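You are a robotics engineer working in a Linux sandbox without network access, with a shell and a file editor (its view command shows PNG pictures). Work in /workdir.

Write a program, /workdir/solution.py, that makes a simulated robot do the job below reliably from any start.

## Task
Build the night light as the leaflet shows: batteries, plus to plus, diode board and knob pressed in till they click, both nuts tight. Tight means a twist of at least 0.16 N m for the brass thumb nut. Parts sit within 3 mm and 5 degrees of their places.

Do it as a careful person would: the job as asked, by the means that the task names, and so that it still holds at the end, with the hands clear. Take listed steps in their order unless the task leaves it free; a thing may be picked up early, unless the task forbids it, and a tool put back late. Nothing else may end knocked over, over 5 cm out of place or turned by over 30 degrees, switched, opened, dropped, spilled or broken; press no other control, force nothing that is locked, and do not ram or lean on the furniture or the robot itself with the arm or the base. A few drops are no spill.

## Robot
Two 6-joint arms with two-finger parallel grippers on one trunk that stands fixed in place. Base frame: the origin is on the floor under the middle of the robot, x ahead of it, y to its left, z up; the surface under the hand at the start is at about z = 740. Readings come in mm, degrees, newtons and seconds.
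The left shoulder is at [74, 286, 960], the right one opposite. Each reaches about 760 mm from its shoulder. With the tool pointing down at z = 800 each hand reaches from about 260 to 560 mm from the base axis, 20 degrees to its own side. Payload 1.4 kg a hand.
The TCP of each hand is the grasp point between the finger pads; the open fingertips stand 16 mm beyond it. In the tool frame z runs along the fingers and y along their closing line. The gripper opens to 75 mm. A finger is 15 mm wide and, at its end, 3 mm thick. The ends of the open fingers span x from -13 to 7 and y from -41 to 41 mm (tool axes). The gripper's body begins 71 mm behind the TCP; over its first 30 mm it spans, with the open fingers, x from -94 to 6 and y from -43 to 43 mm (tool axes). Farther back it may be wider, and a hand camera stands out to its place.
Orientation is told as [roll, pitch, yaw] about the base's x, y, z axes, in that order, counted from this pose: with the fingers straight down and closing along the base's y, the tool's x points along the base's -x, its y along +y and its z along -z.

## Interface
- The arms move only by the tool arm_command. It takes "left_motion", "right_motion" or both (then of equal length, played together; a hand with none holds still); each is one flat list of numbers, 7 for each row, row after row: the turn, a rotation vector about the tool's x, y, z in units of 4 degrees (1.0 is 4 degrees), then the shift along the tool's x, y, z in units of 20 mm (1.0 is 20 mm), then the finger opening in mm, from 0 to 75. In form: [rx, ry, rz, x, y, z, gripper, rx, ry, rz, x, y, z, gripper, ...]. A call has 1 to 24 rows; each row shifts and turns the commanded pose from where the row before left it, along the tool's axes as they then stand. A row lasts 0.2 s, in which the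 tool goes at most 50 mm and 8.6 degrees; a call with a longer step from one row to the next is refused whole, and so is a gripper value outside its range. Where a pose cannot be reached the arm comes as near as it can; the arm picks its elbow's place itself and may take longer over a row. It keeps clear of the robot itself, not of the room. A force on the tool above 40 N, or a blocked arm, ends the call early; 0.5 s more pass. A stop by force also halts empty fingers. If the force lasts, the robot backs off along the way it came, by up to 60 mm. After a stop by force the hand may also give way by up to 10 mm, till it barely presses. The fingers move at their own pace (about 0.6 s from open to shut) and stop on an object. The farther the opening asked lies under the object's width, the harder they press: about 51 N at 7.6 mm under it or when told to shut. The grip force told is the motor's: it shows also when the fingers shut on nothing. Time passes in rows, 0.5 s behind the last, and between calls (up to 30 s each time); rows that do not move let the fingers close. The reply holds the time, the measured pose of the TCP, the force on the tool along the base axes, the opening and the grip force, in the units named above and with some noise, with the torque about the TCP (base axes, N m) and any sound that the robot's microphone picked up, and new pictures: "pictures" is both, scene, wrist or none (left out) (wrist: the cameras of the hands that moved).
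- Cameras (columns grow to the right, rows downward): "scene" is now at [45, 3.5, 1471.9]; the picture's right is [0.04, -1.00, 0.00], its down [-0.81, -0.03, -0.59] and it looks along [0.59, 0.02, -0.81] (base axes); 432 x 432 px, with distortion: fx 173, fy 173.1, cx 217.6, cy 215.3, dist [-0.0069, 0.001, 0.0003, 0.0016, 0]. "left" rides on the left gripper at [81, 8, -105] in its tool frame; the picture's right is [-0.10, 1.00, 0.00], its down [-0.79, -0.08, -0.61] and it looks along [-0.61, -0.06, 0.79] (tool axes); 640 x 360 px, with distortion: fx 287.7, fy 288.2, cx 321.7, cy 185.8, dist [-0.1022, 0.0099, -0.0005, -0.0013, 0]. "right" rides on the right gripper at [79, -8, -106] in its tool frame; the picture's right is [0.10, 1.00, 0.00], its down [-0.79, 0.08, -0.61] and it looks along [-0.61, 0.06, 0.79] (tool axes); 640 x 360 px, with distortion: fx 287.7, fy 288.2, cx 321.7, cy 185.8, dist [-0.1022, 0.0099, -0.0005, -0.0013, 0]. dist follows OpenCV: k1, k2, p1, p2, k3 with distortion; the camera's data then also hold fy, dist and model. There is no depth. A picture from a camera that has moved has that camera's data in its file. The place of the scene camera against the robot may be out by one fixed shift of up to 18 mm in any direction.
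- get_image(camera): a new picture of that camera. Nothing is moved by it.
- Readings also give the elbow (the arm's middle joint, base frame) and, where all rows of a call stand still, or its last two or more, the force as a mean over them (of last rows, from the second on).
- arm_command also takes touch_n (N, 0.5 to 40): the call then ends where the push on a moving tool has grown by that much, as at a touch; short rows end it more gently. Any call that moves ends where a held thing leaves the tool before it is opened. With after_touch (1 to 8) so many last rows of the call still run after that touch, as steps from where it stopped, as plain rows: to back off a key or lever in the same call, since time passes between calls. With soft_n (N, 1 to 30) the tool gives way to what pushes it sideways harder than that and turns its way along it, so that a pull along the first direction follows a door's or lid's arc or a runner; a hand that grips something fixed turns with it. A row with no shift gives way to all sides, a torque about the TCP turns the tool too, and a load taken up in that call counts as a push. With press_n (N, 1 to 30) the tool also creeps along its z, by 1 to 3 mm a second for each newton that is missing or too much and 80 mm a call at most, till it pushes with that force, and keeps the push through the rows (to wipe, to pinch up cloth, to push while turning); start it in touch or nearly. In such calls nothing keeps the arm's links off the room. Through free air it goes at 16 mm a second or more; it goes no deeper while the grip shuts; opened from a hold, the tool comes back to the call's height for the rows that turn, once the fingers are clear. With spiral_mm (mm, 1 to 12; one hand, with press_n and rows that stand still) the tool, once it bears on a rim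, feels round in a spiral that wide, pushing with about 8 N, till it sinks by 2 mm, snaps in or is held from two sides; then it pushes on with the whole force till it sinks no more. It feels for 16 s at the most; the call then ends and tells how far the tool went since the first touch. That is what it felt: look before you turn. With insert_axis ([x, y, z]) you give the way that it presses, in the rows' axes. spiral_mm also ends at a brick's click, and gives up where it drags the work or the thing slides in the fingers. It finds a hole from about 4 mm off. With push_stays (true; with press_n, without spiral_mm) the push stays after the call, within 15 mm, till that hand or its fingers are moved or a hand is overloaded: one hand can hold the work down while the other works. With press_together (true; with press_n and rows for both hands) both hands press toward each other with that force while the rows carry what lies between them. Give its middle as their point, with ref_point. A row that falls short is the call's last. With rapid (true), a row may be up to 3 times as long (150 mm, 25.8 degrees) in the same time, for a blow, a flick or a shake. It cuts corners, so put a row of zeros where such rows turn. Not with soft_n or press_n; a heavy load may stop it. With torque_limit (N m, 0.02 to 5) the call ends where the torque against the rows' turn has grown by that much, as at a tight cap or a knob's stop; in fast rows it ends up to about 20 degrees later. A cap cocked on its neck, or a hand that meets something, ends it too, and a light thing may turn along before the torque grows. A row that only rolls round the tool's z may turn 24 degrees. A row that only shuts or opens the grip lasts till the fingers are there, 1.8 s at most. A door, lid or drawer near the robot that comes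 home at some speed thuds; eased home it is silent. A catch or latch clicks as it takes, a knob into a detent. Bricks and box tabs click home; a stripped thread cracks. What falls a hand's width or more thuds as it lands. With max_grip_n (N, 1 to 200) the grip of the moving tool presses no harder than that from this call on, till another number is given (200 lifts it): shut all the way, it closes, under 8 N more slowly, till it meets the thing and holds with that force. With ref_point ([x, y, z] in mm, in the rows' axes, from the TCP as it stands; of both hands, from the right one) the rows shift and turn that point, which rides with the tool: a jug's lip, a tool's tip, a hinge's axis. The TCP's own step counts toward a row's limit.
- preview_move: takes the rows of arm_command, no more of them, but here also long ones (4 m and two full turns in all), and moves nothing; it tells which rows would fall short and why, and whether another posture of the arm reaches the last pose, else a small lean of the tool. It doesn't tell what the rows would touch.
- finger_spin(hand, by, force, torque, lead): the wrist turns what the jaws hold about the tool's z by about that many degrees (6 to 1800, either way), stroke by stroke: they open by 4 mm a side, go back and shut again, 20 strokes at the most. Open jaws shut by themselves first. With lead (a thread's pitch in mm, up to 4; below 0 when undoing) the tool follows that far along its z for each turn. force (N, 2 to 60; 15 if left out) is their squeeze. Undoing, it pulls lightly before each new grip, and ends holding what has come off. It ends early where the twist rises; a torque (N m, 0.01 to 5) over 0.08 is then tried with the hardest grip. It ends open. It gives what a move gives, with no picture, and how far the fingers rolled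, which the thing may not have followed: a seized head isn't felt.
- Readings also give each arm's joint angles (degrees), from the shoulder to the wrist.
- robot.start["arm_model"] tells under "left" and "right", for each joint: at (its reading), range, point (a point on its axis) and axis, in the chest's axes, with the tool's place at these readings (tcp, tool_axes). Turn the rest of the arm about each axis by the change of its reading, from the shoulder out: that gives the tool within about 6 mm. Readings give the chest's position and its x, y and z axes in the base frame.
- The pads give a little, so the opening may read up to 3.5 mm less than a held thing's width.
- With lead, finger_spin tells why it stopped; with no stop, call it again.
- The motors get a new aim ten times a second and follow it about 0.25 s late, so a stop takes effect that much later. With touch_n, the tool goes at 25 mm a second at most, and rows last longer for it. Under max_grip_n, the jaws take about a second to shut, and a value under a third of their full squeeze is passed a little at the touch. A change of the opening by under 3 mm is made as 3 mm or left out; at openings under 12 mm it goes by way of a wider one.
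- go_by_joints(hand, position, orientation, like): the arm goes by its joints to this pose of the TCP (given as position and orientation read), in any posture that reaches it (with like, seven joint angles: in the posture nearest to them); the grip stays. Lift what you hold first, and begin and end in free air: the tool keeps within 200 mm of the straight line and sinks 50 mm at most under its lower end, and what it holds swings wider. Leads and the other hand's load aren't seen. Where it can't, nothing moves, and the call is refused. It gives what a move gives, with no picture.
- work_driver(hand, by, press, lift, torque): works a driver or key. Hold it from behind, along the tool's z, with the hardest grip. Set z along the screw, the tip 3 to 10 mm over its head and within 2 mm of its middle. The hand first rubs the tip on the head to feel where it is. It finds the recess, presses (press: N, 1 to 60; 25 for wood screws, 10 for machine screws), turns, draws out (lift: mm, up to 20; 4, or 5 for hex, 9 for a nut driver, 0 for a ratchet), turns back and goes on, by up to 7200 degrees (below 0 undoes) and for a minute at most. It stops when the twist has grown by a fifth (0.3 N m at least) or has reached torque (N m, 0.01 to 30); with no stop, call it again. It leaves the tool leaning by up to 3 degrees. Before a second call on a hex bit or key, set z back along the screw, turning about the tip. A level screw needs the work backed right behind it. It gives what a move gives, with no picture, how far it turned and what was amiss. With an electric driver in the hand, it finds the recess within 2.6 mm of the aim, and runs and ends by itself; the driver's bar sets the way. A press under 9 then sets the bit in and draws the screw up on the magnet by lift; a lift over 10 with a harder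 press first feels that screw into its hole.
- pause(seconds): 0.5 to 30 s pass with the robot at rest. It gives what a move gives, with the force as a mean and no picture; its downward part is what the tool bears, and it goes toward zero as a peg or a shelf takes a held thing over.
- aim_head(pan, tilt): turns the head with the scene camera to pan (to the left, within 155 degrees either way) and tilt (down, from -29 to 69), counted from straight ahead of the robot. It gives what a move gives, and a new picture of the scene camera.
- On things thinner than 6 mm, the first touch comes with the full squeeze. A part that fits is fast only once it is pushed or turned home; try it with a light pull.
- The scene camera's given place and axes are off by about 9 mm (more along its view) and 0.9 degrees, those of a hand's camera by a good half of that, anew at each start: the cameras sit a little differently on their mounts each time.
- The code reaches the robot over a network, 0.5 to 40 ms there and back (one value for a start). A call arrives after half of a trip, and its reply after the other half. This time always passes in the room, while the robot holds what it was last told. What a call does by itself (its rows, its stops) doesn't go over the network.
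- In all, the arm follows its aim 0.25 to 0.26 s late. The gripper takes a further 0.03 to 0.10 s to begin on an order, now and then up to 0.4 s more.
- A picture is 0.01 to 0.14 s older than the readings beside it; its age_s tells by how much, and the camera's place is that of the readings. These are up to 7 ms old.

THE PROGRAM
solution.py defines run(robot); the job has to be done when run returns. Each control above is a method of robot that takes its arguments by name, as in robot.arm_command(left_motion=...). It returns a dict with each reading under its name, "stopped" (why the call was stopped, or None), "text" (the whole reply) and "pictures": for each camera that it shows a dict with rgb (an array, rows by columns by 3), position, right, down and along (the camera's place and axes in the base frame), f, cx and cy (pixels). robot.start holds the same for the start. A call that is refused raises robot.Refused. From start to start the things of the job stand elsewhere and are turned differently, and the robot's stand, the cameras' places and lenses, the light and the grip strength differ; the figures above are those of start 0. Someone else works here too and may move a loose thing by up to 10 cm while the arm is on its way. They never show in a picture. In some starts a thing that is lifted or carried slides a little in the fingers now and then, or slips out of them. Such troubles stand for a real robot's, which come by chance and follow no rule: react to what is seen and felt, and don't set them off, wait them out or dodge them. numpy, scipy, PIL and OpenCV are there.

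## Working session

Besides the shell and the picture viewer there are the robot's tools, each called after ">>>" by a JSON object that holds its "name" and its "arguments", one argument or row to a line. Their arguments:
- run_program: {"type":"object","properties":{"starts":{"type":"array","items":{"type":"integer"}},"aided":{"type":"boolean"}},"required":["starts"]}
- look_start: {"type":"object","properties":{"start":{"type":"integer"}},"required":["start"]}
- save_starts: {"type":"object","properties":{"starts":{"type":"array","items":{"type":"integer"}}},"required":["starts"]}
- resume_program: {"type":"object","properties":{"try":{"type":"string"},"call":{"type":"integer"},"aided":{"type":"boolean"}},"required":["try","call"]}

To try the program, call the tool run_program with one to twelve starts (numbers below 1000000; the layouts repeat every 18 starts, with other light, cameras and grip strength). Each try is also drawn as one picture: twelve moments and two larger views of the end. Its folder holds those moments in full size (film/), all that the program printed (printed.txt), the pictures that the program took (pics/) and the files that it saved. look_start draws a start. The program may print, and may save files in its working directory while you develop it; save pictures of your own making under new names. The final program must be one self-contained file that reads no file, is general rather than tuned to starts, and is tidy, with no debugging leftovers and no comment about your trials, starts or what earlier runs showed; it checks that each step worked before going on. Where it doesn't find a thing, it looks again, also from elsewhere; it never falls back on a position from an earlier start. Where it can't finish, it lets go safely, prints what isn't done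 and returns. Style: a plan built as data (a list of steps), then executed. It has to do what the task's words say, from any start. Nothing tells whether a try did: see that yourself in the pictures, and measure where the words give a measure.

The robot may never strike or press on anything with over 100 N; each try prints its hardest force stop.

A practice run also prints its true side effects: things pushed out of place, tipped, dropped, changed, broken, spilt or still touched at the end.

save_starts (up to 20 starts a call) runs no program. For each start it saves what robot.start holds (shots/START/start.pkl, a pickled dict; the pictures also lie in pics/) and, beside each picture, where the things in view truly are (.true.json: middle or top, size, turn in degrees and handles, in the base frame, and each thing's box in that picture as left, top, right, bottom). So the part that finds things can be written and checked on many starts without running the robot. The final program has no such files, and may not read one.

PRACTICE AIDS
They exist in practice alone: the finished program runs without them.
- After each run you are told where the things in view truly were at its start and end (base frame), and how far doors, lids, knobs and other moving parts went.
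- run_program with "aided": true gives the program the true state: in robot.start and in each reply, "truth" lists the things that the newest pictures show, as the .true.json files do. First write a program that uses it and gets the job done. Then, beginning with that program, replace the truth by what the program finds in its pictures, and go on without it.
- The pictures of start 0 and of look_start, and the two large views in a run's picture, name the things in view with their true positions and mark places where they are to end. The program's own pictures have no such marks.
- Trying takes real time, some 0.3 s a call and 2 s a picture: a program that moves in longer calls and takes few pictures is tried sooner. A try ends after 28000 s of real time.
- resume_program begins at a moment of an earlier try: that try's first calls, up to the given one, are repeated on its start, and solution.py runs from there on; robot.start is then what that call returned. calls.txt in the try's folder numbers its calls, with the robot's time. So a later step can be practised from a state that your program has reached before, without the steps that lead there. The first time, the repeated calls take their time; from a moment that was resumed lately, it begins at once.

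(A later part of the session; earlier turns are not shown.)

```bash
cd /workdir; ls; wc -l src/*
```

```text
__pycache__
fits
pics
runs
shots
solution.py
src
start0
tools
view
   188 src/m1_geometry.py
   144 src/m2_shapes.py
   136 src/m3_parts.py
   439 src/m4_belief.py
   145 src/m5_arm.py
   268 src/m6_planner.py
   225 src/m7_search.py
   374 src/m8_job.py
   278 src/m9_plan.py
    43 src/z_debug.py
  2240 total
```

```bash
cd /workdir; cat src/m1*.py src/m2*.py src/m3*.py
```

```text
"""Builds the night light kit with two soft arms and their wrist cameras.

Lengths are in millimetres, angles in degrees, forces in newtons. Poses are 4x4
matrices, twists are [shift, turn]. One Kalman filter holds the errors of both
arms and cameras and the poses of all things; it is fed by fitting edge models
to the pictures. The job itself is the list PLAN at the end of the file.
"""
import contextlib
import itertools
from typing import Callable, NamedTuple

import cv2
import numpy as np
from scipy.optimize import linprog

RAD = np.pi / 180
TABLE_Z = 740.0
UP = np.array([0.0, 0.0, 1.0])


class Trouble(Exception):
    """A step did not work out; lost is a thing that has to be looked for anew."""

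    def __init__(self, message, lost=None):
        super().__init__(message)
        self.lost = lost


# ---------------------------------------------------------------- geometry

def pose(shift=(0, 0, 0), turn=(0, 0, 0)):
    T = np.eye(4)
    T[:3, :3] = cv2.Rodrigues(np.asarray(turn, float) * RAD)[0]
    T[:3, 3] = shift
    return T


def rx(angle):
    return pose(turn=(angle, 0, 0))


def ry(angle):
    return pose(turn=(0, angle, 0))


def rz(angle):
    return pose(turn=(0, 0, angle))


def at(x=0.0, y=0.0, z=0.0, yaw=0.0):
    return pose((x, y, z), (0, 0, yaw))


def from_twist(twist):
    return pose(twist[:3], twist[3:6])


def to_twist(T):
    return np.r_[T[:3, 3], cv2.Rodrigues(np.ascontiguousarray(T[:3, :3]))[0].ravel() / RAD]


def inverse(T):
    out = np.eye(4)
    out[:3, :3] = T[:3, :3].T
    out[:3, 3] = -T[:3, :3].T @ T[:3, 3]
    return out


def moved(T, points):
    return np.asarray(points, float) @ T[:3, :3].T + T[:3, 3]


def shifted(T, shift):
    out = T.copy()
    out[..., :3, 3] += shift
    return out


def adjoint(T):
    """Carries a twist from the frame T into the frame that T is given in."""
    out = np.zeros((6, 6))
    out[:3, :3] = out[3:, 3:] = T[:3, :3]
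    out[:3, 3:] = RAD * np.cross(T[:3, 3], T[:3, :3].T).T
    return out


def yaw_of(T):
    return np.arctan2(T[1, 0], T[0, 0]) / RAD


def tilt_of(T):
    return np.arccos(np.clip(T[2, 2], -1, 1)) / RAD


def wrapped(angle):
    return (angle + 180) % 360 - 180


def unit(v):
    v = np.asarray(v, float)
    return v / (np.linalg.norm(v, axis=-1, keepdims=True) + 1e-12)


# -------------------------------------------------------------- kinematics

DOWN = ry(180)
WRIST_TO_TCP = np.array([44.0, 0.0, 166.3])
FLANGE_TO_TOOL = DOWN @ pose(WRIST_TO_TCP)
UPPER_ARM, FOREARM, FOREARM_BEND, WRIST_LINK = 264.0, np.hypot(245, 60), np.arctan2(60, 245), 74.0
JOINT_LOW = np.array([-140.0, -22, 20, -86, 10, -116])
JOINT_HIGH = np.array([160.0, 112, 168, 86, 170, 116])
STAND_FRONT, STAND_TOP = 167.0, 866.0
HAND_CORNERS = np.array([(x, way * y, z) for way in (1, -1) for x, y, z in (
    (7, 45, 16), (7, 52, -45), (-15, 45, 0), (-35, 48, -20), (-55, 52, -35), (-75, 52, -44), (-98, 52, -48))], float)
STIFFNESS = np.array([80.0, 80, 80, 10, 10, 10]) * RAD


def shoulder(sign):
    return np.array([60.0, 300.0 * sign, 960.0])


def read_pose(reply, side):
    roll, pitch, yaw = reply[side + "_orientation"]
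    return pose(reply[side + "_position"]) @ rz(yaw) @ ry(pitch) @ rx(roll) @ DOWN


def hinge(shift, axis, angle):
    """Poses that shift and then turn about a coordinate axis, for angles of any shape."""
    T = np.zeros(np.shape(angle) + (4, 4)) + np.eye(4)
    i, j = (axis + 1) % 3, (axis + 2) % 3
    T[..., i, i] = T[..., j, j] = np.cos(angle * RAD)
    T[..., j, i], T[..., i, j], T[..., :3, 3] = np.sin(angle * RAD), -np.sin(angle * RAD), shift
    return T


def chain(sign, q):
    """The tool's pose, and a point and the axis of each joint, for joint angles of any leading shape."""
    links = ((shoulder(sign), 2, -sign, 0), ((20, 0, 0), 1, 1, 0), ((0, 0, UPPER_ARM), 1, 1, 90),
             ((245, 0, 60), 1, 1, 90), ((0, 0, -WRIST_LINK), 0, sign, 90), ((0, 0, 0), 2, sign, 0))
    T, points, axes = np.eye(4), [], []
    for angle, (shift, axis, way, zero) in zip(np.moveaxis(q, -1, 0), links):
        T = T @ hinge(shift, axis, way * (angle - zero))
        points.append(T[..., :3, 3])
        axes.append(way * T[..., :3, axis])
    return T @ FLANGE_TO_TOOL, np.stack(points, -2), np.stack(axes, -2)


def joints_for(sign, T):
    """Joint angles for tool poses of any leading shape; NaN where out of reach."""
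    R = T[..., :3, :3]
    w = T[..., :3, 3] - R @ WRIST_TO_TCP - shoulder(sign)
    swing = np.arctan2(w[..., 1], w[..., 0])
    c, s = np.cos(swing)[..., None], np.sin(swing)[..., None]
    M = R @ DOWN[:3, :3]
    ahead, across = c * M[..., 0, :] + s * M[..., 1, :], c * M[..., 1, :] - s * M[..., 0, :]
    pitch = np.arctan2(ahead[..., 2], M[..., 2, 2])
    lean = np.arcsin(np.clip(-across[..., 2], -1, 1))
    roll = np.arctan2(across[..., 0], across[..., 1])
    out = np.hypot(w[..., 0], w[..., 1]) + WRIST_LINK * np.sin(pitch) - 20
    up = w[..., 2] + WRIST_LINK * np.cos(pitch)
    cosine = (out ** 2 + up ** 2 - UPPER_ARM ** 2 - FOREARM ** 2) / (2 * UPPER_ARM * FOREARM)
    bend = np.where(abs(cosine) < 1, np.arccos(np.clip(cosine, -1, 1)), np.nan)
    q2 = np.arctan2(out, up) - np.arctan2(FOREARM * np.sin(bend), UPPER_ARM + FOREARM * np.cos(bend))
    q3 = bend + FOREARM_BEND
    return np.stack([-sign * swing, q2, q3, pitch + np.pi - q2 - q3,
                     np.pi / 2 + sign * lean, sign * roll], -1) / RAD


def joint_room(q):
    """Degrees left to the nearest joint limit."""
    return np.nan_to_num(np.minimum(q - JOINT_LOW, JOINT_HIGH - q), nan=-99).min(-1)


def stand_gap(sign, q, sink=0.0):
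    """How far the hand stays from the robot's own stand, even if it is sent lower by sink."""
    tool = chain(sign, q)[0]
    corners = HAND_CORNERS @ np.swapaxes(tool[..., :3, :3], -1, -2) + tool[..., None, :3, 3]
    return np.maximum(corners[..., 0] - STAND_FRONT, corners[..., 2] - sink - STAND_TOP).min(-1)


def weight_torques(sign, q):
    """Roughly the torques (N m) that the arm's own weight puts on joints 2 to 5."""
    tool, points, axes = chain(sign, q)
    masses = ((1.0, moved(tool, (-44, 0, -110)), 5), (0.8, points[3], 3), (1.2, points[2], 2))
    out = np.zeros(6)
    for mass, centre, last in masses:
        out[:last] += (axes * np.cross(centre - points, (0, 0, -9.8e-3 * mass))).sum(1)[:last]
    return out[1:5]


# ------------------------------------------------------------- edge models
# A shape gives the edges that show from an eye point, one row for each sample:
# position, tangent, outward direction, and the colour in which the inside is
# richer than the outside.

DARK, LIGHT, GREY = (-1, -1, -1), (1, 1, 1), (-1, -0.3, 0.3)
WHITE, WOOD, WALNUT = (0, 0.3, 1), (1, 1, 0.5), (1, 0.2, -0.6)
YELLOW, BRASS, ORANGE = (0.6, 0.5, -1), (0.25, 0.1, -1), (0.6, -0.1, -1)
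BLUE, GREEN = (-1, -0.4, 0.8), (-1, 0.5, -0.6)


def rounded(half_x, half_y, radius=0.0, centre=(0, 0), step=3.0):
    """Points and outward normals along a rectangle with round corners."""
    points, normals = [], []
    for normal, reach, half in (((1, 0), half_x, half_y), ((0, 1), half_y, half_x),
                                ((-1, 0), half_x, half_y), ((0, -1), half_y, half_x)):
        normal, along = np.array(normal, float), np.array([-normal[1], normal[0]], float)
        count = int(round(2 * (half - radius) / step))
        for s in (np.arange(count) + 0.5) / max(count, 1) * 2 - 1:
            points.append(normal * reach + along * s * (half - radius))
            normals.append(normal)
        count = max(3, int(round(radius * np.pi / 2 / step))) if radius else 0
        for angle in (np.arange(count) + 0.5) / max(count, 1) * np.pi / 2:
            out = normal * np.cos(angle) + along * np.sin(angle)
            points.append(normal * (reach - radius) + along * (half - radius) + out * radius)
            normals.append(out)
    return np.array(points) + centre, np.array(normals)


def circle(radius, centre=(0, 0), step=2.0):
    return rounded(radius, radius, radius, centre, step)


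def polygon(corners, step=3.0):
    """Points and outward normals along an open, counter-clockwise chain of corners."""
    points, normals = [], []
    for a, b in zip(np.array(corners[:-1], float), np.array(corners[1:], float)):
        count = max(1, int(np.linalg.norm(b - a) / step))
        for s in (np.arange(count) + 1) / (count + 1):
            points.append(a + (b - a) * s)
            normals.append(unit([b[1] - a[1], a[0] - b[0]]))
    return np.array(points), np.array(normals)


def stroke(half_x, half_y, centre, count=3):
    """Points and outward normals on the two sides of a stroke along y."""
    points = [(way * half_x, y) for way in (1, -1) for y in np.linspace(-half_y, half_y, count)]
    return np.array(points) + centre, np.sign(points) * (1, 0)


def inward(outline):
    return outline[0], -outline[1]


def flat_edges(outline, z, colour):
    points, normals = outline
    zero = np.zeros(len(points))
    return np.c_[points, zero + z, -normals[:, 1], normals[:, 0], zero, normals, zero,
                 np.tile(unit(colour), (len(points), 1))]


def mark(outline, z, colour):
    """An outline that shows whole on a top face."""
    edges = flat_edges(outline, z, colour)
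    return lambda eye: edges


def prism(outline, bottom, top, colour):
    """The silhouette of an upright wall of one colour."""
    low, high = flat_edges(outline, bottom, colour), flat_edges(outline, top, colour)

    def seen(eye):
        facing = (unit(eye - high[:, :3]) * high[:, 6:9]).sum(1)
        near, far = (low, high) if eye[2] > (bottom + top) / 2 else (high, low)
        return np.r_[near[facing > 0.06], far[facing < 0]]
    return seen


def brink(outline, z, colour, least=0.1):
    """The upper edge of a wall, where that wall shows."""
    edges = flat_edges(outline, z, colour)
    return lambda eye: edges[(unit(eye - edges[:, :3]) * edges[:, 6:9]).sum(1) > least]


def rod(start, end, radius, colour, step=2.0):
    """The two side lines of a cylinder."""
    start, end = np.array(start, float), np.array(end, float)
    axis, count = unit(end - start), max(2, int(np.linalg.norm(end - start) / step))
    spine = start + (end - start) * ((np.arange(count) + 0.5) / count)[:, None]

    def seen(eye):
        toward = eye - start - axis * ((eye - start) @ axis)
        sine = radius / max(np.linalg.norm(toward), radius * 1.01)
        sides = [unit(toward) * sine + np.cross(axis, unit(toward)) * way * np.sqrt(1 - sine ** 2)
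                 for way in (1, -1)]
        return np.concatenate([np.c_[spine + out * radius, np.tile(np.r_[axis, out, unit(colour)], (count, 1))]
                               for out in sides])
    return seen


def turned(T, shape):
    """A shape that is given in the frame T."""
    back = inverse(T)

    def seen(eye):
        e = shape(moved(back, eye))
        return np.c_[moved(T, e[:, :3]), e[:, 3:6] @ T[:3, :3].T, e[:, 6:9] @ T[:3, :3].T, e[:, 9:]]
    return seen


def box(x, y, z):
    return np.array([x, y, z], float).T


# The outer front edge and the inner back edge of a finger, from its tip on:
# tool x, distance from the pad's plane, tool z.
FINGER_FRONT = np.array([(6.7, 2.8, 15.8), (7.0, 7.4, -11.4), (8.6, 16.0, -36.5)])
FINGER_BACK = np.array([(-3.9, 0.2, 16.6), (-17.7, 0.2, 1.1), (-46.8, 2.0, -32.0)])


def finger_edges(opening):
    rows = []
    for way in (1, -1):
        def place(p):
            return np.array([p[0], way * (p[1] + opening / 2), p[2]])
        tip = [FINGER_FRONT[0] * (1, 0.35, 1), FINGER_FRONT[0] * (1, 0.65, 1)]
        lines = [(tip, (0, 0, 1), 3), (FINGER_FRONT[0:2], (0, way, 0), 12), (FINGER_FRONT[1:3], (0, way, 0), 16)]
        if opening > 28:
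            lines += [(FINGER_BACK[0:2], (0, -way, 0), 12), (FINGER_BACK[1:3], (0, -way, 0), 12)]
        for (a, b), out, count in lines:
            a, b = place(a), place(b)
            rows += [np.r_[a + (b - a) * s, unit(b - a), out, unit(DARK)] for s in np.linspace(0.12, 0.88, count)]
    return np.array(rows)


def finger_corners(opening, way):
    """Corners of the two convex pieces of a finger."""
    inner = FINGER_FRONT * (1, 0, 1)
    root = [(7, 30, -52), (7, 0, -52), (-90, 0, -48), (-90, 25, -48)]
    pieces = (np.r_[FINGER_FRONT[:2], inner[:2], FINGER_BACK[:2]],
              np.r_[FINGER_FRONT[1:], inner[1:], FINGER_BACK[1:], root])
    return [(piece + (0, opening / 2, 0)) * (1, way, 1) for piece in pieces]


# ------------------------------------------------------------------- parts
# Every part has its origin in the middle of its underside, with x along its
# length; a battery has it in its centre, with x toward the plus end.

FEET, BASE_WEIGHT = 3.0, 7.0
SLATE_TOP, DECK, LAYER = 7.75, 14.55, 10.0
POST_X, POST_TOP, SHAFT_X, SHAFT_TOP = 104.0, 52.0, -24.0, 55.0
SLOT_X, SLOT_PITCH = 40.0, 16.0
CLIP_X, CLIP_Y, CLIP_FLOOR = -62.0, 11.5, 18.2
RAIL_TOP = 16.0
PLATE, WINDOW = rounded(117, 29, 10.3), inward(rounded(92, 23.1))


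class Kind:
    """What one sort of thing looks like, and the boxes that it fills."""

    def __init__(self, name, shapes, solids, spins=None):
        self.name, self.shapes, self.solids, self.spins = name, shapes, np.array(solids), spins
        self.low, self.high = self.solids[:, 0].min(0), self.solids[:, 1].max(0)
        self.corners = np.array(list(itertools.product(*zip(self.low, self.high))))

    def edges(self, eye):
        return np.concatenate([shape(eye) for shape in self.shapes])


def post_holes():
    return [mark(circle(3.05, (x, 0), 1.5), LAYER, DARK) for x in (-POST_X, POST_X)]


def slots(z):
    return [mark(rounded(40, 1.95, 0, (SLOT_X, y), 2.5), z, DARK) for y in (-SLOT_PITCH, 0, SLOT_PITCH)]


def ring_solids(bottom, top):
    return ([box((-92, 92), ys, (bottom, top)) for ys in ((-29, -23), (23, 29))]
            + [box(xs, (-29, 29), (bottom, top)) for xs in ((-117, -92), (92, 117))])


def base_kind(layers):
    """The base with so many of its three layers on it."""
    top = DECK + layers * LAYER
    shapes = [prism(rounded(125, 45), -0.4, SLATE_TOP, DARK)]
    shapes += [mark(stroke(1.1, 1.6, (x, -37)), 8.5, LIGHT) for x in (-24, -13, -9, -4.1, 3.1, 9.5, 20.6, 24.6, 29.5)]
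    shapes += [[mark(PLATE, top, WALNUT)],
               [mark(PLATE, top, WALNUT), brink(WINDOW, top, LIGHT)],
               [prism(rim, top - LAYER, top, WHITE) for rim in (PLATE, WINDOW)],
               [mark(PLATE, top, WOOD), *slots(top), brink(PLATE, top - LAYER, DARK, 0.3), brink(PLATE, top - 2 * LAYER, LIGHT, 0.3)]][layers]
    solids = [box((-125, 125), (-45, 45), (-FEET, SLATE_TOP)), box((-28, -20), (-4, 4), (DECK, SHAFT_TOP)),
              box((-117, 117), (-29, 29), (SLATE_TOP, top if layers == 3 else DECK))]
    solids += [box((x - 3, x + 3), (-3, 3), (DECK, POST_TOP)) for x in (-POST_X, POST_X)]
    if layers < 3:
        shapes += [prism(rounded(6.5, 6.5, 0, (SHAFT_X - 0.4, 0), 2), DECK, 27.2, GREEN)]
        solids += [box((-31, -17), (-7, 7), (DECK, 27))]
        solids += [box((x - 1, x + 1), (y - 5, y + 5), (DECK, 28.5)) for x in (-89, -35) for y in (-CLIP_Y, CLIP_Y)]
        solids += [box((-66, -58), (y - 2, y + 2), (DECK, 30)) for y in (-20.5, -2.2, 2.2, 20.5)]
        solids += ring_solids(DECK, top) if layers else []
    for y in () if layers else (-CLIP_Y, CLIP_Y):
        shapes += [mark(rounded(3.9, 1.3, 0, (-79, y), 2), DECK, LIGHT), mark(stroke(1.2, 2.5, (-45, y + 0.6), 2), DECK, LIGHT),
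                   mark(stroke(3.5, 0.3, (-45, y + 0.6), 2), DECK, LIGHT), prism(stroke(8, 5, (CLIP_X, y), 5), DECK, CLIP_FLOOR, GREY)]
    return Kind("base", shapes, solids)


def frame_kind(name, whole, face=None):
    shapes = [prism(rim, 0, LAYER, whole) for rim in (PLATE, WINDOW)] + [brink(rim, LAYER, face) for rim in (PLATE, WINDOW) if face]
    return Kind(name, shapes + post_holes(), ring_solids(0, LAYER))


def top_kind():
    shapes = [mark(PLATE, LAYER, WOOD), mark(circle(4.3, (SHAFT_X, 0), 1.5), LAYER, DARK)]
    return Kind("top plate", shapes + slots(LAYER) + post_holes(), [box((-117, 117), (-29, 29), (0, LAYER))])


def diode_kind():
    lamps = [mark(rounded(2.2, 2.2, 0, (x, y), 4), 10.6, YELLOW) for x in (-32, -16, 0, 16, 32) for y in (-16, 0, 16)]
    return Kind("diode board", lamps + [mark(rounded(48, 21, 3.5), 10, WHITE)], [box((-48, 48), (-21, 21), (0, 10))])


def battery_kind():
    lying = ry(90)

    def rim(x, colour, way, on_skyline):
        """The arc of the mantle at x, with the colour on its side against the way."""
        ring = flat_edges(circle(7, step=1.5), 0, colour)
        radial = ring[:, 6:9] @ lying[:3, :3].T
        edges = np.c_[radial * 6.75 + (x, 0, 0), np.cross((1, 0, 0), radial), np.tile((way, 0, 0), (len(ring), 1)), ring[:, 9:]]

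        def seen(eye):
            facing = (unit(eye - edges[:, :3]) * radial).sum(1)
            if on_skyline and (eye[0] - x) * way > 0:
                return np.c_[edges[:, :6], radial, edges[:, 9:]][facing < -0.35]
            return edges[facing > 0.35]
        return seen
    shapes = [rod((-24, 0, 0), (8, 0, 0), 6.85, BLUE), rod((11, 0, 0), (23, 0, 0), 7.2, WHITE),
              rim(-25, BLUE, -1, True), rim(9.7, BLUE, 1, False), rim(23.8, WHITE, 1, True)]
    return Kind("battery", shapes, [box((-25, 25), (-7, 7), (-7, 7))], spins=0)


def round_kind(name, radius, bottom, top, colour):
    shapes = [prism(circle(radius, step=1.0), bottom, top, colour), rod((0, 0, bottom + 1), (0, 0, top - 1), radius + 0.1, colour)]
    return Kind(name, shapes, [box((-radius, radius), (-radius, radius), (0, 14))], spins=2)


def pane_kind(name, colour, half_outline):
    """A pane stands in its x-z plane; the outline runs up its +x side from the shoulder."""
    corners = half_outline + [(-x, z) for x, z in half_outline[-2::-1]]
    upright = rx(90)
    height = half_outline[-1][1]
    shapes = [turned(upright, prism(polygon(corners), -2, 2, colour))]
    flank = half_outline[1][1]
    return Kind(name, shapes, [box((-39, 39), (-2, 2), (0, 18)), box((-46, 46), (-2, 2), (18, flank)),
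                               box((-33, 33), (-2, 2), (flank, height - 18)), box((-14, 14), (-2, 2), (height - 18, height))])


STAGES = [base_kind(layers) for layers in range(4)]
BASE, TOP, DIODE, BATTERY = STAGES[0], top_kind(), diode_kind(), battery_kind()
WALNUT_FRAME = frame_kind("walnut frame", DARK, LIGHT)
WHITE_FRAME = frame_kind("white frame", WHITE)
LAYERS = [WALNUT_FRAME, WHITE_FRAME, TOP]
NUT = round_kind("nut", 11.55, 3.7, 13.4, BRASS)
KNOB = round_kind("knob", 9.65, -0.6, 13.1, DARK)
SUN = [(27 * np.cos(a * RAD), 32 + 27 * np.sin(a * RAD)) for a in range(0, 91, 10)]
ORANGE_PANE = pane_kind("orange pane", ORANGE, [(46, 18), (46, 31)] + SUN)
GREEN_PANE = pane_kind("green pane", GREEN, [(46, 18), (46, 46.5), (33, 78), (21, 52), (0, 94)])
BLUE_PANE = pane_kind("blue pane", BLUE, [(46, 18), (46, 82), (32, 104), (22, 94), (0, 128)])
PANES = [ORANGE_PANE, GREEN_PANE, BLUE_PANE]
PANE_BOARD = Kind("pane board",
                  [mark(polygon([(-135, -8), (-135, -122)], 4), 6, WALNUT), mark(polygon([(-127, -130), (127, -130)], 4), 6, WALNUT),
                   mark(polygon([(135, -122), (135, -8)], 4), 6, WALNUT), mark(polygon([(135, 8), (135, 122)], 4), 20, WALNUT),
                   mark(polygon([(127, 130), (-127, 130)], 4), 20, WALNUT), mark(polygon([(-135, 122), (-135, 8)], 4), 20, WALNUT),
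                   brink(polygon([(-127, 0), (127, 0)], 4), 20, LIGHT)],
                  [box((-135, 135), (-130, 130), (0, 6)), box((-135, 135), (0, 130), (0, 20))]
                  + [box((-99, -79), (y - 1.5, y + 1.5), (0, 10)) for y in (-40, -60, -90, -110)])
FRAME_BOARD = Kind("frame board", [mark(rounded(135, 130, 8, step=4), 6, WALNUT)],
                   [box((-135, 135), (-130, 130), (0, 6))] + [box((x - 5, x + 5), (-126, 126), (0, RAIL_TOP)) for x in (-96, 96)])
```

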